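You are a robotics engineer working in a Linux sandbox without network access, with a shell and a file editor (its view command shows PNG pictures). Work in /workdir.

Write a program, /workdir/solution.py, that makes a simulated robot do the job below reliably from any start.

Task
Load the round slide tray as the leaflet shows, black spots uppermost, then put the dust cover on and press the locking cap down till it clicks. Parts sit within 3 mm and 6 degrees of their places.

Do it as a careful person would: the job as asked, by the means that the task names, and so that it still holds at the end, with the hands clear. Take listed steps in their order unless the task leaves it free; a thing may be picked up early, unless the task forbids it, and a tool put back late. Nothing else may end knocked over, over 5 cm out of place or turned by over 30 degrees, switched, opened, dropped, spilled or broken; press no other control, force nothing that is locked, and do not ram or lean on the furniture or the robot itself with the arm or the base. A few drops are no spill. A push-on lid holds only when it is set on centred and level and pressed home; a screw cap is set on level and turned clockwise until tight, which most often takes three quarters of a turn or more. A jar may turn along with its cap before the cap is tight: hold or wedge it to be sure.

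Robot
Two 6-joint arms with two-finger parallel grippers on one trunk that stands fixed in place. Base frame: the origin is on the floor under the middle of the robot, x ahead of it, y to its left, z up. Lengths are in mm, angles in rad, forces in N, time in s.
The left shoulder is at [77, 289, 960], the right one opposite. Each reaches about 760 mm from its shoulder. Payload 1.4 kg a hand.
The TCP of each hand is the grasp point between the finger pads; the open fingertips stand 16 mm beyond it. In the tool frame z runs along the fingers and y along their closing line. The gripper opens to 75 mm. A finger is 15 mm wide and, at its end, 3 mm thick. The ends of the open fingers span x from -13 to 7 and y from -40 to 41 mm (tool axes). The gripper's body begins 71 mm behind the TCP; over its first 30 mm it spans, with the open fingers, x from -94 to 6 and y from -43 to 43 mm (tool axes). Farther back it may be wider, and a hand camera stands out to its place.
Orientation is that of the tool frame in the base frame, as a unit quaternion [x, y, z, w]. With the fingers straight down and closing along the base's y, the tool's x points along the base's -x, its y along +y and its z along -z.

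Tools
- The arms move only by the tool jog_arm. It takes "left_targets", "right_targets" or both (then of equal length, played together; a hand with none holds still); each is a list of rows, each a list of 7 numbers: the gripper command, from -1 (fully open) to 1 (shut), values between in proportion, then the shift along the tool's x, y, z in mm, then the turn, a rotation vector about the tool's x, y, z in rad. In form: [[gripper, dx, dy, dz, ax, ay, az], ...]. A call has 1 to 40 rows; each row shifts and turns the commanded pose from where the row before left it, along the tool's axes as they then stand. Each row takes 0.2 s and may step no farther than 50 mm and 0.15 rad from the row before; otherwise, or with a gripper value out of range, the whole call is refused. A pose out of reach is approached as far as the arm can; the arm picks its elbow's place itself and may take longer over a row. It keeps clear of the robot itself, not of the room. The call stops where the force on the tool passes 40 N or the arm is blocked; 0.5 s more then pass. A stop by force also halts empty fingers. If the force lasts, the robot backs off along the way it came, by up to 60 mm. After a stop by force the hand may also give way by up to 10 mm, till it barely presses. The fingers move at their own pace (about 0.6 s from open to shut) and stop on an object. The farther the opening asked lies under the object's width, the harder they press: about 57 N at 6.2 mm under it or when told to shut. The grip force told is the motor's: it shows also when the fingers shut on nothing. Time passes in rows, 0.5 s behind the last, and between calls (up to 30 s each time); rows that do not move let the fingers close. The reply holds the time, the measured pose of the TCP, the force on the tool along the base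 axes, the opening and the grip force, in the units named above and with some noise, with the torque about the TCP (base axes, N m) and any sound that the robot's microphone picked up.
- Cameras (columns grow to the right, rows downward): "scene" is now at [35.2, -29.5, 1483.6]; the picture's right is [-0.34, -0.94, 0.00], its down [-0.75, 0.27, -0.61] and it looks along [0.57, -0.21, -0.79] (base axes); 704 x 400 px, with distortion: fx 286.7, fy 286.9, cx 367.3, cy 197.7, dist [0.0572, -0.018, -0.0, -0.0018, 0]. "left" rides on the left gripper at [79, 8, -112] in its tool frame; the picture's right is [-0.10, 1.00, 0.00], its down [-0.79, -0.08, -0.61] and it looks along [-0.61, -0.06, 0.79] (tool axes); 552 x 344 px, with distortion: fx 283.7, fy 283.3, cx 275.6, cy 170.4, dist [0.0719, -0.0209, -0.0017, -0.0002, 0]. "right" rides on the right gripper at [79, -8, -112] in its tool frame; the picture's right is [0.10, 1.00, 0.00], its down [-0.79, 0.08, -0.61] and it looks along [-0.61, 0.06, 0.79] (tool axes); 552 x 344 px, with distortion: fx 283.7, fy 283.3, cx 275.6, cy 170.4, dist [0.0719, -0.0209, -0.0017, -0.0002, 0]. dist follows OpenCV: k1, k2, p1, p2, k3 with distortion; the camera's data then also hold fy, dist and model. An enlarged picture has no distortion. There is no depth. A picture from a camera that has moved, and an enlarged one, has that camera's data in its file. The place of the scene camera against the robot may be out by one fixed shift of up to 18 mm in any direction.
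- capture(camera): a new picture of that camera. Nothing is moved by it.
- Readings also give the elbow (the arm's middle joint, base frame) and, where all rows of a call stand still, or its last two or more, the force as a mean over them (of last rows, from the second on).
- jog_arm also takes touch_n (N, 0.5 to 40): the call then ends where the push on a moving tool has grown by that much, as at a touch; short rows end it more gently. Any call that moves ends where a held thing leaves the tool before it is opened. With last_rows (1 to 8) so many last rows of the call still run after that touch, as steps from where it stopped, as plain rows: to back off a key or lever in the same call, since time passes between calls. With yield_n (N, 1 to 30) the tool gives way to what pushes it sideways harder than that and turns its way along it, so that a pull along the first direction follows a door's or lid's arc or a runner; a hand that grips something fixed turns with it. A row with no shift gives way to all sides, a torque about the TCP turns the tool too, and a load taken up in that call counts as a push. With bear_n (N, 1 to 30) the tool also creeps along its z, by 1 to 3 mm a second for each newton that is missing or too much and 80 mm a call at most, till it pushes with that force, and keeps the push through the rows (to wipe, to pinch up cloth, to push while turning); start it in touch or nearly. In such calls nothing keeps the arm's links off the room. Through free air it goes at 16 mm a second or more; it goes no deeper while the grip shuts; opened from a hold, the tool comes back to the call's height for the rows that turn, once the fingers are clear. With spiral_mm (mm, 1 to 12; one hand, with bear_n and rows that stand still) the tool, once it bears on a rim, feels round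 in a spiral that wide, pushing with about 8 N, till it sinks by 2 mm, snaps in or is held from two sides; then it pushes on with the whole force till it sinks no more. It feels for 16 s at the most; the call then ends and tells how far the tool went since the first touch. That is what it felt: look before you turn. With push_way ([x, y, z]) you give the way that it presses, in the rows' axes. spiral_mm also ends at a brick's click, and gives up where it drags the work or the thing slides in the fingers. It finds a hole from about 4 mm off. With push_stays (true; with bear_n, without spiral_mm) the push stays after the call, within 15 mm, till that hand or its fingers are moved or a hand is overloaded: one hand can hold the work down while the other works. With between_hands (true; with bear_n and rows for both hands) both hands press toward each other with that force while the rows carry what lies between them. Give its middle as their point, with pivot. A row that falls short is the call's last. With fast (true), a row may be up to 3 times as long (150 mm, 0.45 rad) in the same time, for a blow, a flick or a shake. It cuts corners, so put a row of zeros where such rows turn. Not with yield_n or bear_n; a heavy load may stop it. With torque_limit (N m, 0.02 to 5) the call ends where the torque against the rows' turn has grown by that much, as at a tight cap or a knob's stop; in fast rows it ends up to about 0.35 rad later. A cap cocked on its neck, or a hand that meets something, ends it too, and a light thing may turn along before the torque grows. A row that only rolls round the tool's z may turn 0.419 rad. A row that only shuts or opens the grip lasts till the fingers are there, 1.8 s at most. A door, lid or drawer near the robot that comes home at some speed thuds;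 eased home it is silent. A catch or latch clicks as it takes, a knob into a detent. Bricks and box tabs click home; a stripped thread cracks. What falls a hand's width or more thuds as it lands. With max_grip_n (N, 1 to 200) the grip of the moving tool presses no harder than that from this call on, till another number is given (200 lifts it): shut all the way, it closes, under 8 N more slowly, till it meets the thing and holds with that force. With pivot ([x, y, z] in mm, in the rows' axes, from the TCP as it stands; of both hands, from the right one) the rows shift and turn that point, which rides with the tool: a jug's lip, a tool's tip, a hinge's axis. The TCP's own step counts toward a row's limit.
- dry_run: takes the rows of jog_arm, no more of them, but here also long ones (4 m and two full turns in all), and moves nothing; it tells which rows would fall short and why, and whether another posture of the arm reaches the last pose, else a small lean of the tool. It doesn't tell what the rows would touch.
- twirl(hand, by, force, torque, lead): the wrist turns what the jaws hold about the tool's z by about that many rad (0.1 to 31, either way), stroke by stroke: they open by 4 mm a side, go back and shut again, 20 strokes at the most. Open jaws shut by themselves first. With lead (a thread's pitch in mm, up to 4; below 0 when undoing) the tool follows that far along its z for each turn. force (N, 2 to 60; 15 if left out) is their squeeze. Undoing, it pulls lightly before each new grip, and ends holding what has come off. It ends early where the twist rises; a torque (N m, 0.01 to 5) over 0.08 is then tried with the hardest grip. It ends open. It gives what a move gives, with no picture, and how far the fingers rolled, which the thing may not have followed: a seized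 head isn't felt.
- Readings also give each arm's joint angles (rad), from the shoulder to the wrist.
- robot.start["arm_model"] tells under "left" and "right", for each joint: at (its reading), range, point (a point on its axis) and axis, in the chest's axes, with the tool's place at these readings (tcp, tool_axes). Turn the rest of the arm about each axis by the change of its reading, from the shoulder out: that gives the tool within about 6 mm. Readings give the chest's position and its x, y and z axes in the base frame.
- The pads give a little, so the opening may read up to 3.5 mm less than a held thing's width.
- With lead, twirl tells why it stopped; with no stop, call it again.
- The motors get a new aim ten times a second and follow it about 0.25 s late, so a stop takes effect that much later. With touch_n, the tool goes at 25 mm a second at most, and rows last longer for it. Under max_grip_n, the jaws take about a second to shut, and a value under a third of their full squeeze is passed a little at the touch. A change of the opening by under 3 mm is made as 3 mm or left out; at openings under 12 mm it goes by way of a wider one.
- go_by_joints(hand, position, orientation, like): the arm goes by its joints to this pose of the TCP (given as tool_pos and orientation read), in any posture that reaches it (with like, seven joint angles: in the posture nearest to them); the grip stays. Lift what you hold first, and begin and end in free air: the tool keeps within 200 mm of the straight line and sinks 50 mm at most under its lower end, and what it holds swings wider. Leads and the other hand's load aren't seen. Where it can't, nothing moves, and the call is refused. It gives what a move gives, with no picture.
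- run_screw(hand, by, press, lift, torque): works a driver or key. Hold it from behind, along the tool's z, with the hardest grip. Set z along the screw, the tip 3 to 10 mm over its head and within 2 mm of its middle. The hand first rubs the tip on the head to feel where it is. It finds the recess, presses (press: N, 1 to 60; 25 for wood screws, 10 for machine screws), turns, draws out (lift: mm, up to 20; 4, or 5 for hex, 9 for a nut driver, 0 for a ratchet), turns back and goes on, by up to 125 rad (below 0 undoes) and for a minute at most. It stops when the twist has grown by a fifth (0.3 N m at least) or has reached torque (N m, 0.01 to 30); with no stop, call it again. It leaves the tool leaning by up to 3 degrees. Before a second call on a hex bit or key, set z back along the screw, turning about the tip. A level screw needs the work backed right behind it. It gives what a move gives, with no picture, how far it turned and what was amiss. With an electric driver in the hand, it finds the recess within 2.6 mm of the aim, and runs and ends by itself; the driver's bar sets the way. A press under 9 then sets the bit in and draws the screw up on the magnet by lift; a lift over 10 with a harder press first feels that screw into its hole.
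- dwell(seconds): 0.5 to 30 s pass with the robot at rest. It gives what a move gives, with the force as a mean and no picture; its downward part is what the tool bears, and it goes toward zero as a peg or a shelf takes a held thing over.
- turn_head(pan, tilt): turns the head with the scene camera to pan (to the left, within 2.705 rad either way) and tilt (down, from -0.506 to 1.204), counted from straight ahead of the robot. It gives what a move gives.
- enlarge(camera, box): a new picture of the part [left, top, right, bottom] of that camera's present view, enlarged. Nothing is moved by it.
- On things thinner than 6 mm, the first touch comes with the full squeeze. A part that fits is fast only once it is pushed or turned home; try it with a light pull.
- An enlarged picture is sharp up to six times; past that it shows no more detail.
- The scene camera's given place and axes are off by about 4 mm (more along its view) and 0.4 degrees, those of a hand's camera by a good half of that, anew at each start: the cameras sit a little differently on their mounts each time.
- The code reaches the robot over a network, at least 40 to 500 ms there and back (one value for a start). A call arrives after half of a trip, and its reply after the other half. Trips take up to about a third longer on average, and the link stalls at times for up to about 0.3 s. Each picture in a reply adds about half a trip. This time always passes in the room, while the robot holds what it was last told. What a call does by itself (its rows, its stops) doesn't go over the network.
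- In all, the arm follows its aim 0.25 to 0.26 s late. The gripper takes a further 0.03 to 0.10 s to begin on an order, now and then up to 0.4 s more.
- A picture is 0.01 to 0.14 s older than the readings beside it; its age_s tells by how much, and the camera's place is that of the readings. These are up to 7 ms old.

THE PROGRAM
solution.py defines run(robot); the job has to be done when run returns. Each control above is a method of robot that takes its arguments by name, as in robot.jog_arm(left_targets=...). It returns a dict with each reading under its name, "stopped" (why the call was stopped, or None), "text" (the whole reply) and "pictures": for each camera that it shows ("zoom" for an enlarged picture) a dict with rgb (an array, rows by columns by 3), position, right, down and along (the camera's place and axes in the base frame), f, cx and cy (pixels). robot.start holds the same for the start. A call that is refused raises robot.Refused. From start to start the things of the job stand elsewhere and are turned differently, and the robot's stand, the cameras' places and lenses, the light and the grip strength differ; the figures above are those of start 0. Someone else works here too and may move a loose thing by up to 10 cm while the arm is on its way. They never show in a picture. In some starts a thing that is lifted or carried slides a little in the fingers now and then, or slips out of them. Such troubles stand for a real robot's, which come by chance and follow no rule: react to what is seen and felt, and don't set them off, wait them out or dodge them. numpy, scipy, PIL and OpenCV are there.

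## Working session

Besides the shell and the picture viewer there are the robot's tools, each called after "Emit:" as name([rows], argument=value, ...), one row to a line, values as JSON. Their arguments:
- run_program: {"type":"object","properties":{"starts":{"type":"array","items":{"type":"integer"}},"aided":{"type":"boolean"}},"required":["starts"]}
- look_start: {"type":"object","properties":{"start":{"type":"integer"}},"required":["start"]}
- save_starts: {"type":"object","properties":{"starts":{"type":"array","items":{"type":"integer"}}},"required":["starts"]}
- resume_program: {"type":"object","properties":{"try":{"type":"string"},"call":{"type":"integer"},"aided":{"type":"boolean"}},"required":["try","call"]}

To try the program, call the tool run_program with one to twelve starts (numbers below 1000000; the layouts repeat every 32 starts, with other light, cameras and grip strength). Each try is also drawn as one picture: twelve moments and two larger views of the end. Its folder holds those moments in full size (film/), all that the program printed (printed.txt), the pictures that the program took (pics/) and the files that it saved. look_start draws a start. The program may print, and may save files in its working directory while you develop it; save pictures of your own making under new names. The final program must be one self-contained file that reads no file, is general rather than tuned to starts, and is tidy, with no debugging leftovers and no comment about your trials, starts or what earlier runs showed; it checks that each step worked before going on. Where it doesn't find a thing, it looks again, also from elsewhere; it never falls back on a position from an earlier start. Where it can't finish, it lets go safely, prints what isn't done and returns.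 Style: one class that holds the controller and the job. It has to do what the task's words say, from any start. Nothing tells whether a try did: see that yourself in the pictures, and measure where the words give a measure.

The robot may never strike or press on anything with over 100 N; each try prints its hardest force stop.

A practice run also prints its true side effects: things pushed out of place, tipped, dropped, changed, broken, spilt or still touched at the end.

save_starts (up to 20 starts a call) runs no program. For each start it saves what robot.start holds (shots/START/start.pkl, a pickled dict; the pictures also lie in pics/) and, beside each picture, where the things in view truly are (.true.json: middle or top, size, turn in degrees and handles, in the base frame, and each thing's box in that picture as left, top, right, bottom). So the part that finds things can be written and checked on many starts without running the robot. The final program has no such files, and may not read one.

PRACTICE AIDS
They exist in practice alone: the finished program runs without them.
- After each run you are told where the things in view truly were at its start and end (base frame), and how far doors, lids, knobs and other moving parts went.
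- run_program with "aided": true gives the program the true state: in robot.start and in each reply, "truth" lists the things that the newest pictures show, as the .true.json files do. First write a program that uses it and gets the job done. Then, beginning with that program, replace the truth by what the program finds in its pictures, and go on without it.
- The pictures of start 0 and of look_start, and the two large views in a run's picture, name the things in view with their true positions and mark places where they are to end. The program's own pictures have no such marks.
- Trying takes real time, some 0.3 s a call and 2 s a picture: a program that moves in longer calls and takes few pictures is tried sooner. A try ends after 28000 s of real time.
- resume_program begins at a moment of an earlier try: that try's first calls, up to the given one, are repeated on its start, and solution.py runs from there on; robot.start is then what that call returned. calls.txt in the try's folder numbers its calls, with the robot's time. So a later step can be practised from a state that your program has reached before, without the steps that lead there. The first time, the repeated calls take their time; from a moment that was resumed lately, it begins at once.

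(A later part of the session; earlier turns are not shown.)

```bash
cd /workdir && sed -n 520,1080p solution.py
```

```text
                row, column = np.rint(point[:2] / cell).astype(int) + edge
                score += weight / len(points) * maps[name, round(point[2])][row:row + size, column:column + size]
        best_yaw[score > best] = yaw
        best = np.maximum(best, score)
    grid = grid[edge:-edge, edge:-edge]
    tops = (best >= cv2.dilate(best, np.ones((13, 13)))) & (sample(np.ones_like(view.clear), project(view, grid)) > 0)
    return [upright(grid[tops][i], best_yaw[tops][i]) for i in np.argsort(-best[tops])[:count]]


def tinted(view, tint, points):
    """How much of a tint the picture shows at those of these points that are in sight."""
    seen = in_sight(view, points)
    return sample(layer(view, tint), project(view, points))[seen].mean() if seen.any() else 0.0


def slide_shows(view, pose, colour):
    """How much of its colour a slide with this pose shows along its top."""
    return tinted(view, colour, apply(pose, [(x, 0, SLIDE / 2 - 0.7) for x in np.linspace(-20, 20, 9)]))


def tray_steps(view, pose, loaded):
    """By how many slots this pose of the tray must be turned to suit the red mark and the slides, if seen from above."""
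    if unit(view.pose[:3, 3] - apply(pose, Z * TRAY_TOP))[2] < 0.5:
        return 0
    mark = np.vstack([radial(np.array([0.3, 0.5, 0.7]) * PITCH) * r for r in (48, 56, 64)]) + Z * TRAY_TOP
    scores = []
    for steps in range(12):
        trial = pose @ upright(0 * Z, steps * PITCH)
        eye, points = apply(inverse(trial), view.pose[:3, 3]), mark
        for slot in loaded:
            points = points[~behind_slide(points, eye, seat(slot))]
        scores.append(tinted(view, "red", apply(trial, points)) * len(points) / 4.5 + 0.7 * (steps == 0)
                      + sum(slide_shows(view, trial @ seat(slot), ORDER[slot]) for slot in loaded))
    return int(np.argmax(scores))


# ---------------------------------------------------------------- the arms

JOINTS = [0, 1, 3, 4, 5, 6]

# The point of the tool that takes hold.
PINCH = np.array([0.0, 0.0, 11.0])
# Balls (x, y, z, radius) that enclose a hand with its camera and wrist, in the tool frame.
HAND_BALLS = np.array([(-3, 0, 0, 14), (-25, 0, -35, 32), (-44, 0, -85, 56), (-44, 0, -140, 45), (-44, 0, -190, 50),
                       (-44, 0, -240, 50), (35, 0, -120, 22), (79, 0, -112, 20)], float)
# Points all over an open gripper and its camera.
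HAND_SKIN = np.unique(np.vstack(
    [(piece[:, None] + piece).reshape(-1, 3) / 2 for piece in hand_pieces(56)]
    + [HAND_BALLS[-1, :3] + 20 * unit(np.array(way)) for way in itertools.product((-1, 0, 1), repeat=3) if any(way)]), axis=0)
# The middle and the half sizes of the plate that the arms stand on.
PLATE, PLATE_HALF = np.array([0, 0, 823.0]), np.array([162, 440, 30.0])


def make_arm(start, hand):
    model = start["arm_model"][hand]
    chest = frame(start["chest position"], square(np.array(start["chest axes"]).T))
    return SimpleNamespace(
        at=np.array(model["at"])[JOINTS], limits=np.array(model["range"])[JOINTS],
        points=apply(chest, np.array(model["point"])[JOINTS]),
        axes=unit(np.array(model["axis"])[JOINTS]) @ chest[:3, :3].T,
        tool=chest @ frame(model["tcp"], square(np.array(model["tool_axes"]).T)))


def forward(arm, joints):
    """The tool's pose, and how it shifts and turns with each joint."""
    pose, points, axes = np.eye(4), np.zeros((6, 3)), np.zeros((6, 3))
    for i, (point, axis) in enumerate(zip(arm.points, arm.axes)):
        points[i], axes[i] = apply(pose, point), pose[:3, :3] @ axis
        rotation = turn(axis * (joints[i] - arm.at[i]))
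        pose = pose @ frame(point - rotation @ point, rotation)
    pose = pose @ arm.tool
    return pose, np.vstack([np.cross(axes, pose[:3, 3] - points).T, axes.T])


def solve_joints(arm, pose, guess=None):
    """Joint angles for a pose of the tool, with the elbow up; None if it is out of reach."""
    if guess is None:
        guess = [heading(pose[:3, 3] - arm.points[0]) * arm.axes[0, 2], 0.8, 1.2, 0.7, 1.57, 0.0]
    joints, scale = np.array(guess, float), np.array([1.0] * 3 + [200.0] * 3)
    for _ in range(30):
        now, slope = forward(arm, joints)
        miss = np.r_[pose[:3, 3] - now[:3, 3], turn_of(pose[:3, :3] @ now[:3, :3].T)] * scale
        if np.linalg.norm(miss) < 0.05:
            return joints
        slope = slope * scale[:, None]
        step = np.linalg.solve(slope.T @ slope + 20 * np.eye(6), slope.T @ miss)
        joints = joints + step * min(1, 0.5 / np.abs(step).max())
        joints[2] = max(joints[2], 0.28)
    return None


def hand_gap(first, second):
    """The free space between two hands with these poses."""
    gaps = np.linalg.norm(apply(first, HAND_BALLS[:, :3])[:, None] - apply(second, HAND_BALLS[:, :3]), axis=2)
    return (gaps - HAND_BALLS[:, 3:] - HAND_BALLS[:, 3]).min()


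def from_plate(points):
    """The shortest ways from the robot's plate to these points."""
    return points - np.clip(points, PLATE - PLATE_HALF, PLATE + PLATE_HALF)


def taking(point, azimuth, tilt):
    """The pose of a tool that takes hold at this point."""
    return frame(point, pointing(azimuth, tilt)) @ frame(-PINCH)


def eased(count):
    """Shares of a way, in so many steps, with a soft start and end."""
    even = np.arange(1, count + 1) / count
    return even if count < 3 else 0.35 * even + 0.65 * (1 - np.cos(math.pi * even)) / 2


def apart(first, last, lever=250):
    """How far two poses are apart, with a turn counted by its way at the end of a lever."""
    step = step_of(inverse(first) @ last)
    return max(np.linalg.norm(step[:3]), lever * np.linalg.norm(step[3:]))


def between(first, last, share):
    step = step_of(inverse(first) @ last)
    return first @ nudge(step * share)


# ---------------------------------------------------------------- controller and job

HANDS = ("left", "right")
OTHER = {"left": "right", "right": "left"}
THINGS = ("tray", "rack", "cover", "cap") + ORDER

# What is estimated for an arm, with its scatter before the first look: the joints' offsets and
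# gains, the foot's shift, the camera's shift and turn on its mount, and the tool's play, which
# changes as the arm moves. SAG is how far each joint gives per mm of lever beyond LEVER.
OFFSETS, GAINS, FOOT, MOUNT, PLAY = slice(0, 6), slice(6, 12), slice(12, 15), slice(15, 21), slice(21, 27)
ARM_DOUBT = np.array([0.015, 0.01, 0.01, 0.03, 0.035, 0.045] + [0.007] * 6 + [8, 5, 2]
                     + [1.7] * 3 + [0.003] * 3 + [0.9] * 3 + [0.003] * 3)
SAG, LEVER = np.array([0, 1.7e-5, 2.1e-5, 5e-5, 0, 0]), np.array([0, 400, 280, 120, 0, 0])
DOUBTS = {"left": ARM_DOUBT, "right": ARM_DOUBT, "scene": [10.0] * 3 + [0.006] * 3, "table": [2.0],
          **{thing: [0.0] * 6 for thing in THINGS}}

# How far a thing may shift and turn in its own frame, by what carries it.
ON_TABLE = np.array([25.0, 25.0, 0, 0, 0, 0.12])
IN_SLOT = np.array([4.0, 0.7, 2.0, 0.03, 0.04, 0.015])
IN_PINCH = np.array([4.0, 0.15, 4.0, 0.006, 0.12, 0.006])
IN_GRIP = np.array([2.5, 2.5, 2.5, 0.04, 0.04, 0])
ON_PIN = np.array([2.0, 2.0, 8.0, 0.04, 0.04, 0])

# The least count and share of edge points that must agree for a thing to count as seen.
SEEN = {"tray": (40, 0.5), "rack": (30, 0.6), "cover": (25, 0.5), "cap": (13, 0.55), **dict.fromkeys(ORDER, (12, 0.5))}

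# The height at which a hand crosses the table, and that of the leaflets that stand round the parts.
CROSSING, LEAFLET_TOP = TABLE + 160, TABLE + 285
COMPASS = radial(np.arange(24) * math.tau / 24)
# Where things are held: a slide in its own frame, the others by height over their foot.
SLIDE_HOLD, HOLDS = np.array([0, 0, 16.0]), {"cover": 28.5, "cap": 13.0, "tray": 75.0}
WIDTHS = {"cover": 2 * KNOB_R, "cap": 2 * CAP_R, "tray": 2 * PIN_R}
# Beyond this distance from an arm a thing is first drawn nearer, by the first of these grips that reaches it:
# tilt in degrees, height, how far short of its middle, least bend of the elbow.
FAR = 660.0
FLAT_GRIPS = {"cover": ((50, 29, 0, 0.7), (55, 29, 0, 0.6), (60, 31, 0, 0.5), (63, 33, 0, 0.45), (66, 36, 0, 0.36),
                        (66, 36, 5, 0.36), (66, 36, 10, 0.36), (66, 36, 15, 0.34)),
              "cap": ((45, 13, 0, 0.6), (50, 13, 0, 0.5), (55, 15, 0, 0.45), (58, 18, 0, 0.4), (61, 22, 0, 0.34),
                      (61, 22, 4, 0.32)),
              "tray": ((50, 75, 0, 0.8), (60, 75, 0, 0.7), (70, 75, 0, 0.5), (75, 77, 0, 0.36))}
# The heights at which the cover and the cap end on the tray.
ON_TRAY = {"cover": 42.0, "cap": 76.0}


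def name_of(thing):
    return thing + " slide" if thing in ORDER else thing


class SlideTrayJob:
    """Keeps an estimate of the arms and the parts, moves the arms by it, and does the job's steps."""

    def __init__(self, robot):
        self.robot, self.now = robot, robot.start
        self.arms = {hand: make_arm(robot.start, hand) for hand in HANDS}
        self.read, self.clicked, self.margin = {}, False, 16.0
        self.take(robot.start)
        self.aim = dict(self.read)
        self.lead = {hand: np.zeros(6) for hand in HANDS}
        self.jaws = {hand: robot.start[hand + "_width"] for hand in HANDS}
        self.lens = {hand: make_view(robot.start["pictures"][hand]) for hand in HANDS}
        self.mounts = {hand: inverse(self.read[hand]) @ self.lens[hand].pose for hand in HANDS}
        for hand in HANDS:
            self.lens[hand].camera = hand
        ends = np.cumsum([len(doubt) for doubt in DOUBTS.values()])
        self.part = {name: np.arange(end - len(doubt), end) for (name, doubt), end in zip(DOUBTS.items(), ends)}
        self.forget()

    # ------------------------------------------------------------ the estimate

    def forget(self):
        self.doubt = np.diag(np.concatenate(list(DOUBTS.values())) ** 2)
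        self.state = np.zeros(len(self.doubt))
        self.carrier, self.rest, self.freedom, self.origin = {}, {}, {}, {}
        self.ground, self.home, self.astray = np.abs(COMPASS) @ PLATE_HALF + 60, {}, set()

    @property
    def racked(self):
        """The tint of the slide in each slot of the rack that has one."""
        if ORDER[0] not in self.carrier:
            return dict.fromkeys(range(8), "any")
        return {round(self.rest[colour][1, 3] / RACK_PITCH + 3.5): colour for colour in ORDER if self.carrier[colour] == "rack"}

    @property
    def loaded(self):
        return [slot for slot, colour in enumerate(ORDER) if self.carrier.get(colour) == "tray"]

    def take(self, reply):
        self.now = reply
        self.clicked |= any(sound in str(reply.get("heard")) for sound in ("snap", "click"))
        for hand in HANDS:
            rotation = Rotation.from_quat(reply[hand + "_orientation"]).as_matrix()
            self.read[hand] = frame(reply[hand + "_tool_pos"], rotation)

    def joints(self, hand):
        return np.array(self.now[hand + "_joint angles"])[JOINTS]

    def correction(self, hand, joints, state):
        """Takes a pose of the tool as it is read to where it truly is."""
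        arm, values = self.arms[hand], state[self.part[hand]]
        read, slope = forward(arm, joints)
        error = values[OFFSETS] + values[GAINS] * (joints - arm.at) - SAG * (slope[2] + LEVER)
        return frame(values[FOOT]) @ forward(arm, joints + error)[0] @ inverse(read)

    def place(self, thing, state=None):
        """The true pose of a hand, the table or a thing."""
        state = self.state if state is None else state
        values = state[self.part[thing]]
        if thing == "table":
            return frame(Z * (TABLE + values[0]))
        if thing in HANDS:
            return self.correction(thing, self.joints(thing), state) @ self.read[thing] @ nudge(values[PLAY])
        return self.place(self.carrier[thing], state) @ self.rest[thing] @ nudge(values)

    def spot(self, thing):
        return self.place(thing)[:3, 3]

    def held(self, hand):
        return next((thing for thing, carrier in self.carrier.items() if carrier == hand), None)

    def put(self, thing, carrier, pose, freedom, share=1.0, pivot=(0, 0, 0)):
        """Believe a thing to have this pose on a carrier, to within a share of its freedom about a pivot."""
        if carrier == "table":
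            pose = upright([*pose[:2, 3], self.spot("table")[2]], heading(pose[:3, 0]))
        lever = np.eye(6)
        lever[:3, 3:] = np.cross(pivot, np.eye(3)).T
        self.carrier[thing], self.rest[thing] = carrier, inverse(self.place(carrier)) @ pose
        self.freedom[thing] = lever @ np.diag(freedom ** 2) @ lever.T
        part = self.part[thing]
        self.state[part] = self.doubt[part, :] = self.doubt[:, part] = 0
        self.loosen(thing, share)

    def stand(self, thing, base, target):
        """Believe a thing that a hand has left to stand with this pose on a base, and mark it to be looked for."""
        freedom = IN_SLOT if thing in ORDER else ON_TABLE if base == "table" else ON_PIN
        self.put(thing, base, self.place(base) @ target, freedom, 0.5)
        self.astray.add(thing)

    def lose(self, thing):
        """Believe a thing that has slipped to be in its place on the tray if it was over it, else where it came from."""
        target = seat(ORDER.index(thing)) if thing in ORDER else frame(Z * ON_TRAY[thing])
        over = np.linalg.norm((apply(self.place("tray"), target[:3, 3]) - self.spot(thing))[:2]) < 12
        self.stand(thing, *(("tray", target) if over else self.origin[thing]))

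    def loosen(self, thing, share):
        """Allow that a thing has moved by this share of its freedom."""
        self.doubt[np.ix_(self.part[thing], self.part[thing])] += self.freedom[thing] * share ** 2

    def forget_play(self, hand, before):
        step = step_of(inverse(before) @ self.read[hand])
        kept = math.exp(-(np.linalg.norm(step[:3]) + 200 * np.linalg.norm(step[3:])) / 200)
        part = self.part[hand][PLAY]
        self.state[part] *= kept
        self.doubt[part, :] *= kept
        self.doubt[:, part] *= kept
        self.doubt[part, part] += (1 - kept ** 2) * ARM_DOUBT[PLAY] ** 2

    def eye(self, view, state):
        """The true pose of the camera that took the latest picture."""
        values = state[self.part[view.camera]]
        if view.camera == "scene":
            return frame(values[:3]) @ view.read @ frame(rotation=turn(values[3:]))
        return self.place(view.camera, state) @ self.mounts[view.camera] @ nudge(values[MOUNT])

    def sight(self, view, thing, state):
        """A thing's pose in a camera's frame, and how that changes with the estimate."""
        chain = [thing]
        while chain[-1] in self.carrier:
            chain.append(self.carrier[chain[-1]])
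        eye, pose = self.eye(view, state), self.place(thing, state)
        slope = np.zeros((6, len(state)))
        for name in {view.camera, *chain}:
            for i in self.part[name]:
                other = state + 1e-4 * (np.arange(len(state)) == i)
                moved_eye = self.eye(view, other) if name == view.camera else eye
                moved_pose = self.place(thing, other) if name in chain else pose
                slope[:, i] = step_of(inverse(pose) @ eye @ inverse(moved_eye) @ moved_pose) / 1e-4
        return inverse(eye) @ pose, slope

    def learn(self, view, thing, fit):
        """Work a fit into the estimate by an iterated Kalman step; a large surprise means the thing has moved."""
        measured = inverse(view.pose) @ fit.pose
        noise = np.diag([0.8 if view.camera == "scene" else 0.25] * 3 + [0.002 if thing == "tray" else 0.006] * 3) ** 2
        state = self.state
        for _ in range(2):
            seen, slope = self.sight(view, thing, state)
            miss = step_of(inverse(seen) @ measured) + slope @ (state - self.state)
            for share in (0, 0.3, 1, 3) if state is self.state else (0,):
                self.loosen(thing, share)
                trust = np.linalg.solve(np.eye(6) + fit.firmness @ (slope @ self.doubt @ slope.T + noise), fit.firmness)
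                if miss @ trust @ miss < 20:
                    break
            gain = self.doubt @ slope.T @ trust
            state = self.state + gain @ miss
        self.state = state
        self.doubt = self.doubt - gain @ slope @ self.doubt
        self.doubt = (self.doubt + self.doubt.T) / 2
        view.pose = self.eye(view, state)

    # ------------------------------------------------------------ looking

    def picture(self, camera, box=None):
        if box is None:
            view = make_view(self.robot.capture(camera=camera)["pictures"][camera])
        else:
            view = make_view(self.robot.enlarge(camera=camera, box=box)["pictures"]["zoom"])
        view.camera, view.read = camera, view.pose
        if camera in HANDS:
            self.read[camera] = view.read @ inverse(self.mounts[camera])
        view.pose = self.eye(view, self.state)
        self.mask(view)
        return view

    def close_up(self, view, points, margin):
        """A new picture of the part of an earlier view that holds these points, no finer than the models."""
        if view.camera in HANDS:
            view.pose = self.eye(view, self.state)
        size, pixels = np.array(view.clear.shape[::-1]), project(view, points)
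        scale = view.f[0] / np.linalg.norm(points.mean(0) - view.pose[:3, 3])
        share = max(((np.ptp(pixels, axis=0) + 2 * margin * scale) / size).max(), 0.4 * scale, 1 / 6)
        if share > 0.75:
            return self.picture(view.camera)
        corner = np.clip((pixels.min(0) + pixels.max(0) - share * size) / 2, 0, size * (1 - share))
        return self.picture(view.camera, np.r_[corner, corner + share * size].astype(int).tolist())

    def mask(self, view, sought=None):
        """Mark what the robot's plate, the hands and their loads hide in a picture."""
        view.clear[:] = 1
        for y in np.arange(-10, 10) / 10:
            piece = PLATE + PLATE_HALF * [(x, y + dy, z) for x in (0, 1) for dy in (0, 0.1) for z in (-1, 1)]
            if apply(inverse(view.pose), piece)[:, 2].min() > 5:
                blank(view, piece, 3)
        for hand in HANDS:
            load, tool = self.held(hand), self.place(hand)
            pieces = [apply(tool, piece) for piece in hand_pieces(max(self.now[hand + "_width"], 3.0))]
            if load and load == sought and hand == view.camera and load != "cover":
                pieces = []
            if load not in (None, sought, "cover"):
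                pieces.append(apply(self.place(load), corners(load)))
            for piece in pieces:
                if apply(inverse(view.pose), piece)[:, 2].min() > 5:
                    blank(view, piece, 5 if hand == view.camera else 0 if load == sought == "cap" else 3)

    def outline(self, view, thing):
        """A thing's edge model, less what other things hide."""
        if thing not in ORDER:
            return {"tray": lambda eye: tray_edges(eye, self.loaded), "rack": lambda eye: rack_edges(eye, self.racked),
                    "cover": cover_edges, "cap": cap_edges}[thing]
        back = inverse(self.place(thing))
        others = [back @ self.place(colour) for colour in ORDER if colour != thing]
        to_tray, to_rack = (inverse(back @ self.place(name)) for name in ("tray", "rack"))
        to_tool = inverse(back @ self.place(view.camera)) if self.carrier[thing] == view.camera else None

        def model(eye):
            edges = slide_edges(eye, thing)
            points = edges[:, :3]
            hidden = (np.abs(apply(to_rack, points)) < [RACK_HALF + 2, 145, RACK_TOP + 2]).all(1)
            for radius, top in ((TRAY_R, RIM_TOP + 1), (HUB_R + 1, HUB_TOP + 1), (PIN_R + 1, PIN_TOP + 1)):
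                hidden |= behind_post(apply(to_tray, points), apply(to_tray, eye), radius, top)
            for other in others:
                hidden |= behind_slide(points, eye, other, 1.0)
            if to_tool is not None:
                hidden |= (apply(to_tool, points) @ [0.85, 0, 0.53]) < 15
            return edges[~hidden]
        return model

    def measure(self, view, thing):
        """Fit a thing to a picture near where it is believed to be.

        Gives True if it is seen there, False if it isn't, and None if too little of it could be in sight.
        """
        self.mask(view, thing)
        model, (seen, slope) = self.outline(view, thing), self.sight(view, thing, self.state)
        if in_sight(view, apply(self.place(thing), model(inverse(seen)[:3, 3])[:, :3])).sum() < 1.4 * SEEN[thing][0]:
            return None
        spread = slope @ self.doubt @ slope.T + self.freedom[thing] / 2 + np.diag([0.6] * 3 + [0.004] * 3) ** 2
        fit = match(view, self.place(thing), model, spread)
        if fit.share < SEEN[thing][1]:
            return False
        if fit.agree < SEEN[thing][0]:
            return None
        if thing == "tray" and self.carrier.get("cover", "table") == "table":
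            steps = tray_steps(view, fit.pose, self.loaded)
            if steps:
                fit = match(view, fit.pose @ upright(0 * Z, steps * PITCH), model, spread)
                self.put(thing, "table", fit.pose, ON_TABLE)
                if fit.share < SEEN[thing][1]:
                    return False
        self.learn(view, thing, fit)
        self.astray.discard(thing)
        return True

    def look(self, hand, *things):
        """Measure these things in one picture of a hand's camera; gives the first that is missing, if any."""
        points = np.vstack([apply(self.place(thing), corners(thing)) for thing in things])
        view = self.close_up(self.lens[hand], points, 25)
        return next((thing for thing in things if self.measure(view, thing) is False), None)

    def check(self, hand, *things):
        """Look at these things, and break off the step if one that isn't in a hand has gone."""
        missing = self.look(hand, *things)
        if missing and self.carrier[missing] not in HANDS:
            self.astray.add(missing)
            raise InterruptedError(f"the {name_of(missing)} is not where it was")

    def seek(self, thing, view, centre, half):
        """Look for a thing in its place on another; else search a square of the table and check close-ups.

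        Gives the thing's place by that camera's own data, or None.
        """
        base = self.carrier.get(thing, "table")
        if base != "table":
            close = self.close_up(view, apply(self.place(base), corners(base)), 40)
            if self.measure(close, base) and self.measure(close, thing):
                return self.spot(thing)
        if thing in ORDER:
            return None
        covered = thing == "tray" and self.carrier.get("cover") == "tray"
        parts, yaws = pattern("covered tray" if covered else thing, self.racked)
        if thing == "tray" and thing in self.carrier:
            yaws = [heading(self.place(thing)[:3, 0])]
        taken = [self.spot(name) for name in ("tray", "cover") if self.carrier.get(name) == "table" and name != thing]
        for guess in search(view, parts, yaws, centre, half, 5):
            if any(np.linalg.norm((guess[:3, 3] - spot)[:2]) < TRAY_R for spot in taken):
                continue
            close = self.close_up(view, apply(guess, corners(thing)), 70)
            for pose in search(close, parts, yaws, guess[:3, 3], 50, 3, 2.0):
                for yaw in (0, 10, -10) if thing == "tray" else (0,):
                    saved = copy.deepcopy((self.state, self.doubt, self.rest, self.carrier, self.freedom, self.astray))
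                    self.put(thing, "table", pose @ upright(0 * Z, yaw * DEG), ON_TABLE, 0.3)
                    if self.measure(close, thing) and (thing != "rack" or self.sort_rack(close)):
                        self.note_ground(thing)
                        return apply(close.read @ inverse(close.pose), self.spot(thing))
                    self.state, self.doubt, self.rest, self.carrier, self.freedom, self.astray = saved
                    close.pose = self.eye(close, self.state)
        return None

    def note_ground(self, thing):
        """Note where a thing was found; the table round it and from there to the robot counts as free."""
        pose = self.place(thing)
        front = math.copysign(150, inverse(pose)[0, 3]) * X
        points = [berth(i)[:3, 3] + shift for i in (0, 7) for shift in (0, front)] if thing == "rack" else [0 * Z]
        self.ground = np.maximum(self.ground, (apply(pose, points) @ COMPASS.T).max(0) + 100)
        self.home[thing] = pose[:3, 3]

    def sort_rack(self, view):
        """Tell the slides in the rack apart, or check those that are known."""
        rack = self.place("rack")
        if "any" not in self.racked.values():
            return all(slide_shows(view, rack @ berth(i), colour) > 0.3 for i, colour in self.racked.items())
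        table = np.array([[slide_shows(view, rack @ berth(i), colour) for colour in ORDER] for i in range(8)])
        slots, colours = linear_sum_assignment(-table)
        if table[slots, colours].min() < 0.3:
            return False
        for i, k in zip(slots, colours):
            self.put(ORDER[k], "rack", rack @ berth(i), IN_SLOT, 0.4)
        return True

    def find(self, thing):
        """Find a thing with the scene camera, first near where it was, or failing that with the hands' cameras."""
        squares = [(np.r_[self.spot(thing)[:2], TABLE], 200)] if thing in self.carrier else []
        squares += [] if thing in ORDER else [(np.array([450, 0, TABLE]), 640)]
        self.park()
        for (centre, half), (pan, tilt) in itertools.product(squares, ((0.0, 1.0), (-0.5, 1.1), (0.5, 1.1))):
            self.take(self.robot.turn_head(pan=pan, tilt=tilt))
            spot = self.seek(thing, self.picture("scene"), centre, half)
            if spot is not None:
                return spot
        centre, half = squares[0]
        for hand in HANDS:
            foot = self.arms[hand].points[0]
            for point in (centre, np.r_[foot[:2] + [380, 0], TABLE], np.r_[foot[:2] * [1, 1.4] + [160, 0], TABLE]):
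                pose = self.viewpoint(hand, point, 400)
                if pose is not None:
                    self.reach(hand, pose)
                    spot = self.seek(thing, self.picture(hand), centre, half)
                    if spot is not None:
                        return spot
            self.park(hand)
        raise RuntimeError(f"the {name_of(thing)} was not found")

    def inspect(self, hand, thing, swing=0.0, tilt=20 * DEG, distance=260):
        """Take a hand's camera to a thing on the table, if it can get a view of it, and check it."""
        for more in (0, 70, 140):
            pose = self.viewpoint(hand, self.spot(thing) + Z * 20, distance + more, swing, tilt)
            if pose is not None:
                self.reach(hand, pose)
                return self.check(hand, thing)

    # ------------------------------------------------------------ choosing poses

    def command(self, hand, pose, guess=None):
        """The pose to read and the joint angles at which the tool truly has this pose; no angles if out of reach."""
        joints = solve_joints(self.arms[hand], pose, guess)
        if joints is None:
            return inverse(self.correction(hand, self.joints(hand), self.state)) @ pose, None
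        read = inverse(self.correction(hand, joints, self.state)) @ pose
        return read, solve_joints(self.arms[hand], read, joints)

    def room(self, points, but=None):
        """How far each of these points is from the things on the table and on the tray."""
        things = [thing for thing, carrier in self.carrier.items() if carrier in ("table", "tray") and but not in (thing, carrier)]
        return np.min([distance_to(thing, apply(inverse(self.place(thing)), points)) for thing in things]
                      + [np.full(len(points), np.inf)], axis=0)

    def reachable(self, hand, *poses, slack=0.1, bend=0.55, low=False, but=None):
        """Whether the arm has these poses clear of everything, with this slack in its joints and bend in its elbow.

        A low pose may have the hand's camera just over the table. Under the height of the leaflets,
        which lean away from the parts, the hand has to stay over the free ground.
        """
        for pose in poses:
            balls, radii = apply(pose, HAND_BALLS[:, :3]), HAND_BALLS[:, 3]
            heights = balls[:, 2] - TABLE
            to_leaflets = np.maximum((self.ground - balls @ COMPASS.T).min(1) + 0.25 * heights, balls[:, 2] - LEAFLET_TOP)
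            to_rest = np.min([heights + 15 * low, self.room(balls, but), np.linalg.norm(from_plate(balls), axis=1)], axis=0)
            if (to_leaflets < radii).any() or (to_rest - radii)[2:].min() < 6:
                return False
        return all(self.in_range(hand, pose, slack, bend) for pose in poses)

    def in_range(self, hand, pose, slack, bend):
        """Whether the joints allow a pose, and the robot's own guard against touching itself does."""
        arm, (read, joints) = self.arms[hand], self.command(hand, pose)
        if joints is None or joints[2] < bend or np.minimum(joints - arm.limits[:, 0], arm.limits[:, 1] - joints).min() < slack:
            return False
        to_foot = np.linalg.norm((apply(read, HAND_BALLS[:, :3]) - arm.points[0])[:, :2], axis=1) - 50 - HAND_BALLS[:, 3]
        to_plate = np.linalg.norm(from_plate(apply(read, HAND_SKIN)), axis=1)
        return min(to_foot.min(), to_plate.min()) >= self.margin + 50 * slack

    def bearing(self, hand, point):
        return heading(point - self.arms[hand].points[0])

    def distance(self, hand, thing):
        return np.linalg.norm((self.spot(thing) - self.arms[hand].points[0])[:2])

    def nearest(self, thing):
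        return sorted(HANDS, key=lambda hand: self.distance(hand, thing))
```

```bash
cd /workdir && sed -n 1080,1400p solution.py
```

```text
    def viewpoint(self, hand, point, distance, swing=0.0, tilt=20 * DEG, apart_from=None):
        """A pose within reach whose camera has this point in the clear part of its picture, or None."""
        mount = self.mounts[hand]
        target = apply(mount, unit(np.array([0, -0.3, 1])) * distance)
        ways = [(a, b) for a in np.arange(-90, 91, 15) * DEG for b in np.arange(-30, 51, 10) * DEG]
        for other_swing, other_tilt in sorted(ways, key=lambda way: abs(way[0] - swing) + 1.2 * abs(way[1] - tilt)):
            rotation = pointing(self.bearing(hand, point) + other_swing, other_tilt)
            pose = frame(point - rotation @ target, rotation)
            if pose[2, 3] > TABLE + 95 and (apart_from is None or hand_gap(pose, apart_from) > 110):
                if self.reachable(hand, pose):
                    return pose
        return None

    # ------------------------------------------------------------ moving

    def jog(self, hand, poses, rest=2, **options):
        """Play commanded poses as rows; breaks off the step if the arm stops or falls short, or a load is lost."""
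        rows, before, short = [], self.read[hand], 0.0
        for pose in list(poses) + [None] * rest:
            start = self.aim[hand]
            pose = start if pose is None else pose
            step = step_of(inverse(start) @ pose)
            count = int(max(np.linalg.norm(step[:3]) / 48, np.linalg.norm(step[3:]) / 0.145)) + 1
            for share in np.arange(1, count + 1) / count:
                stop = between(start, pose, share)
                rows.append([np.clip(1 - self.jaws[hand] / 37.5, -1, 1), *step_of(inverse(self.aim[hand]) @ stop)])
                self.aim[hand] = stop
        for first in range(0, len(rows), 40):
            self.take(self.robot.jog_arm(**{hand + "_targets": np.round(rows[first:first + 40], 6).tolist()}, **options))
            if self.now["stopped"] or "out of reach" in self.now["text"]:
                short = apart(self.aim[hand], self.read[hand])
                self.aim[hand], self.lead[hand] = self.read[hand], np.zeros(6)
                break
        self.forget_play(hand, before)
        for side in HANDS:
            load = self.held(side)
            if load and self.now[side + "_width"] < (0.8 if load in ORDER else 10):
                self.lose(load)
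                raise InterruptedError(f"the {name_of(load)} slipped out of the {side} hand")
        if self.now["stopped"]:
            raise InterruptedError(f"the {hand} arm was stopped: {self.now['stopped']}")
        if short > 20 or "robot's body" in self.now["text"]:
            self.margin += 4
            raise InterruptedError(f"the {hand} arm fell short")

    def move(self, hand, *poses, pace=12.0, **options):
        """Take the tool in straight lines through these true poses."""
        way, last, lead = [], self.aim[hand], self.lead[hand]
        for pose in poses:
            goal = frame(lead[:3]) @ self.command(hand, pose, self.joints(hand))[0] @ frame(rotation=turn(lead[3:]))
            way += [between(last, goal, share) for share in eased(int(apart(last, goal) / pace) + 1)]
            last = goal
        self.jog(hand, way, **options)

    def reach(self, hand, pose, pace=32.0):
        """Cross the table to a true pose: up, over by the joints' way, and down."""
        arm, here = self.arms[hand], self.place(hand)
        stops = [pose]
        if np.linalg.norm((pose - here)[:2, 3]) > 40:
            first, last = (raised(end, max(0, CROSSING - end[2, 3])) for end in (here, pose))
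            middle = between(first, last, 0.5)
            stops = [stop for stop in (first, middle, last) if self.reachable(hand, stop, slack=0.03, bend=0.4)] + stops
        joints = [solve_joints(arm, self.aim[hand], self.joints(hand))] + [self.command(hand, stop)[1] for stop in stops]
        if joints[-1] is None:
            raise InterruptedError(f"a pose is out of the {hand} arm's reach")
        joints = np.array([self.joints(hand) if angles is None else angles for angles in joints])
        lengths = [apart(forward(arm, a)[0], forward(arm, b)[0], 330) + 0.01 for a, b in zip(joints, joints[1:])]
        marks = np.r_[0, np.cumsum(np.maximum(lengths, 250 * np.abs(np.diff(joints, axis=0)).max(1)))]
        way = [forward(arm, [np.interp(share * marks[-1], marks, column) for column in joints.T])[0]
               for share in eased(int(marks[-1] / pace) + 1)]
        self.lead[hand] = np.zeros(6)
        self.jog(hand, way, rest=3)
        if apart(self.aim[hand], self.read[hand]) > 35:
            self.aim[hand] = self.read[hand]
            raise InterruptedError(f"the {hand} arm did not arrive")

    def settle(self, hand, pose, within, gaps=(14, 6), point=PINCH, back=Z, twist=0.022):
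        """Bring a point of the tool to where the pose has it, within (across, closing line, height).

        The tool trails its command by the joints' friction, which stays alike while they keep their
        direction; so it halts at these gaps before the pose to learn how far the command must lead.
        """
        across = unit(np.cross(pose[:3, 1], Z))
        axes = np.array([across, np.cross(Z, across), Z])
        for gap in (*gaps, 0, 0, 0, 0):
            goal = frame(back * gap) @ pose
            self.move(hand, goal, rest=1)
            tool = self.place(hand)
            miss = axes @ (apply(goal, point) - apply(tool, point))
            lean = turn_of(tool[:3, :3].T @ goal[:3, :3])
            if not gap and np.all(np.abs(miss) <= within) and np.linalg.norm(lean) < twist:
                return True
            miss = np.clip(miss, -8, 8) * (1 if gap else np.abs(miss) > np.array(within) * 0.6)
            self.lead[hand] = self.lead[hand] + 0.75 * np.r_[miss @ axes - tool[:3, :3] @ np.cross(lean, point), lean]
        return False

    def grip(self, hand, width, force=200):
        self.jaws[hand] = width
        self.jog(hand, [], rest=1, max_grip_n=force)
        return self.now[hand + "_width"]

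    def park(self, *hands):
        """Take hands (by default both) up and aside, out of the scene camera's way."""
        for hand in hands or HANDS:
            azimuth = (50 if hand == "left" else -50) * DEG
            foot = self.arms[hand].points[0] * [1, 1, 0]
            pose = frame(foot + 230 * radial(np.array(azimuth)) + Z * (TABLE + 330), pointing(azimuth, 30 * DEG))
            if np.linalg.norm(self.spot(hand) - pose[:3, 3]) > 25:
                self.reach(hand, pose)

    def withdraw(self):
        """Get clear after a mishap: a hand without a load opens, and a low hand rises."""
        for hand in HANDS:
            if self.spot(hand)[2] < TABLE + 135:
                if not self.held(hand):
                    self.grip(hand, min(self.now[hand + "_width"] + 10, 75))
                self.move(hand, raised(self.place(hand), 65))

    # ------------------------------------------------------------ holding things

    def close_on(self, hand, thing, grasp, width, within):
        """Go along the fingers to a grasp and shut them; breaks off unless they meet about this width."""
        self.settle(hand, grasp, within, (22, 8), back=-grasp[:3, 2])
        read = self.grip(hand, 0)
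        if not max(width - 5, 0.8) < read < 1.1 * width + 2.5:
            self.astray.add(thing if self.carrier[thing] == "table" else self.carrier[thing])
            raise InterruptedError(f"the {hand} hand missed the {name_of(thing)}")

    def carrying(self, thing, pose):
        """The pose of the tool that brings a held thing to this pose."""
        return pose @ inverse(self.place(thing)) @ self.place(self.carrier[thing])

    def bring(self, thing, pose, within, gaps, point):
        """Lower a held thing till this point of it is within tolerances of where the pose has it."""
        goal = self.carrying(thing, pose)
        return self.settle(self.carrier[thing], goal, within, gaps, apply(inverse(goal) @ pose, point))

    def watch(self, hand, *things):
        """Measure things with the free hand's camera, as nearly along the working hand's closing line as it can."""
        other, point = OTHER[hand], self.spot(things[-1])
        swing = np.clip(wrap(2 * (heading(self.place(hand)[:3, 1]) - self.bearing(other, point))) / 2, -0.6, 0.6)
        for distance in (400, 470, 540):
            pose = self.viewpoint(other, point, distance, swing, 25 * DEG, self.place(hand))
            if pose is not None:
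                if np.linalg.norm(self.spot(other) - pose[:3, 3]) > 45 or hand_gap(self.place(other), self.place(hand)) < 85:
                    self.reach(other, pose)
                self.look(other, *things)
                return

    def lead_in(self, thing, base, target, mouth, point, within):
        """Carry a held thing over its target pose on a base, and lower it there.

        At the height mouth over the target, this point of the thing is about to enter its slot or
        meet the pin. A thing that has begun to enter is pushed a little harder. One that is held up
        is lifted and aimed again: against the way it slid, or else to and fro along its x.
        """
        hand, shift = self.carrier[thing], np.zeros(2)

        def over(height, shift=(0, 0)):
            return self.place(base) @ target @ frame([*shift, height])

        def miss(height):
            return apply(inverse(over(height)) @ self.place(thing), point) - point

        self.reach(hand, self.carrying(thing, over(mouth + 60)))
        self.check(hand, base, thing)
        for attempt in range(8):
            if attempt % 2 == 0:
                self.bring(thing, over(mouth + 16), (9, 9, 9), (12,), point)
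                self.watch(hand, base, thing)
                self.check(hand, base, thing)
            self.bring(thing, over(mouth + 5, shift), (*within, 4.0), (5,), point)
            for depth in (13, 28):
                self.move(hand, self.carrying(thing, over(mouth - depth, shift)), pace=5)
                if not -6 < miss(mouth)[2] < -2.3:
                    break
            if miss(mouth)[2] < -6:
                self.bring(thing, over(-0.5), (3, 3, 1.5 if thing in ORDER else 4), (), point)
                self.check(hand, base)
                if np.all(np.abs(miss(0)) < (7, 5, 9)):
                    return
                raise InterruptedError(f"the {name_of(thing)} did not go into its place")
            slid = miss(mouth)[:2] - shift
            shift = np.clip(shift / 2 - 0.4 * slid, -1.5, 1.5)
            if np.linalg.norm(slid) < 2:
                shift[0] = (-1) ** (attempt + 1) * min(1.2 + 0.4 * attempt, 3)
            self.move(hand, self.carrying(thing, over(mouth + 25)))
        raise InterruptedError(f"the {name_of(thing)} is held up over its place")

    def release(self, thing, base, target):
        """Let go of a thing and back off; breaks off the step unless a camera then sees it there."""
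        hand, things = self.carrier[thing], [thing] if base == "table" else [base, thing]
        self.stand(thing, base, target)
        self.grip(hand, 13 if thing in ORDER else WIDTHS[thing] + 26)
        self.move(hand, backed(self.place(hand), 55))
        self.look(hand, *things)
        self.watch(hand, *things)
        if thing in self.astray:
            self.astray.update(things)
            raise InterruptedError(f"the {name_of(thing)} is not seen in its place")

    def put_back(self, hand):
        """Return what a hand holds, if anything, to where it was taken from."""
        thing = self.held(hand)
        if thing is None:
            return
        base, target = self.origin[thing]
        if thing in ORDER:
            target = target @ upright(0 * Z, math.pi * ((self.place(base) @ target)[:3, 1] @ self.place(thing)[:3, 1] < 0))
            self.lead_in(thing, base, target, (RIM_TOP if base == "tray" else RACK_TOP) - SLOT_FLOOR, -Z * SLIDE / 2, (1.0, 0.7))
        else:
            self.reach(hand, self.carrying(thing, raised(self.place(base) @ target, 65)))
            self.bring(thing, self.place(base) @ target, (4, 4, 2), (20,), 0 * Z)
        self.release(thing, base, target)

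    # ------------------------------------------------------------ sliding things about

    def handle(self, thing):
        """What a thing is held by: a covered tray by its cover."""
        return "cover" if self.carrier["cover"] == thing else thing

    def plan_draw(self, thing, ways):
        """A hand, its flat grasp on a thing, the width there, and the first of these ways that is free; or None."""
        handle, gap = self.handle(thing), corners(thing)[-1, 0] + (30 if thing == "cap" else 12)
        ways = [way for way in ways if self.room(self.spot(thing) + np.outer([0.6, 1], way), thing).min() > gap]
        grips = itertools.product(self.nearest(thing), FLAT_GRIPS[handle], (0, 15, -15, 30, -30)) if ways else ()
        for hand, (tilt, hold, short, bend), swing in grips:
            azimuth = self.bearing(hand, self.spot(thing)) + swing * DEG
            grasp = taking(self.spot(handle) - short * radial(np.array(azimuth)) + Z * hold, azimuth, tilt * DEG)
            if self.reachable(hand, grasp, backed(grasp, 70), bend=bend, low=True):
                for way in ways:
                    if self.reachable(hand, frame(way + 4 * Z) @ grasp, low=True, but=thing):
                        return hand, grasp, WIDTHS[handle] - short / 2, way
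        return None

    def draw(self, thing, ways, hand):
        """Slide a thing over the table along one of these ways, if after a close look this hand can."""
        handle = self.handle(thing)
        self.park(OTHER[hand])
        self.grip(hand, WIDTHS[handle] + 26)
        self.inspect(hand, thing, 0, 40 * DEG)
        plan = self.plan_draw(thing, ways)
        if plan and plan[0] == hand:
            grasp, width, way = plan[1:]
            self.reach(hand, backed(grasp, 70))
            self.close_on(hand, handle, grasp, width, (6 if handle == "cover" else 2.5, 2, 2))
            self.astray.add(thing)
            pull = gone = 0 * way
            for _ in range(2):
                pull = pull + way - gone
                self.move(hand, frame(pull + 4 * Z) @ grasp, pace=6)
                gone = (self.spot(hand) - grasp[:3, 3]) * [1, 1, 0]
            self.move(hand, frame(gone) @ grasp)
            self.grip(hand, WIDTHS[handle] + 26)
            self.move(hand, frame(gone + 60 * Z) @ grasp)
            self.find(thing)

    def helpful_draws(self, plan):
        """Short ways, over what is surely free table, by which to slide a thing so that a plan can be made."""
        things = [thing for thing in ("tray", "cap", "cover") if self.carrier[thing] == "table"]
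        table = np.max([COMPASS @ self.spot(thing) + 0.8 * corners(thing)[-1, 0] for thing in things + ["rack"]], axis=0)
        for length, thing, side in itertools.product((35, 65), things, COMPASS[::2]):
            bounds = np.minimum(table, self.ground + 10 - corners(thing)[-1, 0])
            draw = np.all(COMPASS @ (self.spot(thing) + length * side) < bounds) and self.plan_draw(thing, [length * side])
            rest, self.rest[thing] = self.rest[thing], frame(length * side) @ self.rest[thing]
            helps = draw and plan()
            self.rest[thing] = rest
            if helps:
                yield thing, [length * side], draw[0]

    def make_way(self, plan):
        """What a plan gives, if need be after the tray, the cap or the cover has been slid aside; or None."""
        for _ in range(3):
            found = plan()
            draw = None if found else next(self.helpful_draws(plan), None)
            if draw is None:
                return found
            self.draw(*draw)
        return plan()

    def draw_near(self, thing):
        """While a thing on the table lies at the end of the reach, slide it nearer."""
        for _ in range(3):
            hand = self.nearest(thing)[0]
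            if self.carrier[thing] != "table" or self.distance(hand, thing) < FAR:
                return
            ways = [-length * radial(np.array(self.bearing(hand, self.spot(thing)) + swing * DEG))
                    for length in (110, 80, 50) for swing in (0, 15, -15, 30, -30, 45, -45)]
            plan = self.make_way(lambda: self.plan_draw(thing, ways))
            if not plan:
                return
            self.draw(thing, ways, plan[0])

    # ------------------------------------------------------------ the tray

    def survey(self):
        """Learn the arms' errors from views of the tray, which must stay put meanwhile, and find all parts."""
        self.forget()
        before = self.find("tray")
        for hand in HANDS:
            for swing, tilt in ((0, 15), (40, 20), (-40, 30)):
                self.inspect(hand, "tray", swing * DEG, tilt * DEG)
            self.park(hand)
        if np.linalg.norm(self.find("tray") - before) > 8:
            raise InterruptedError("the tray was moved")
        for thing in ("rack", "cover", "cap"):
            self.find(thing)

    def pin_arc(self, hand, stroke, tilt):
        """The poses of a tool that turns the tray by its pin."""
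        point = self.spot("tray") + Z * HOLDS["tray"]
        return [taking(point, self.bearing(hand, point) + swing, tilt) for swing in np.linspace(-stroke / 2, stroke / 2, 9)]

    def plan_turn(self, angle):
        """The hand, stroke and tilt for as much of this turn as an arm can make with a well bent elbow."""
        for most, bend in ((1.7, 1.0), (1.1, 1.0), (0.6, 1.0), (0.6, 0.7)):
            for tilt in np.arange(15, 66, 10) * DEG:
                for hand in self.nearest("tray"):
                    poses = self.pin_arc(hand, np.clip(angle, -most, most), tilt)
                    if self.reachable(hand, *poses[::2], backed(poses[0], 80), backed(poses[-1], 60), bend=bend):
```

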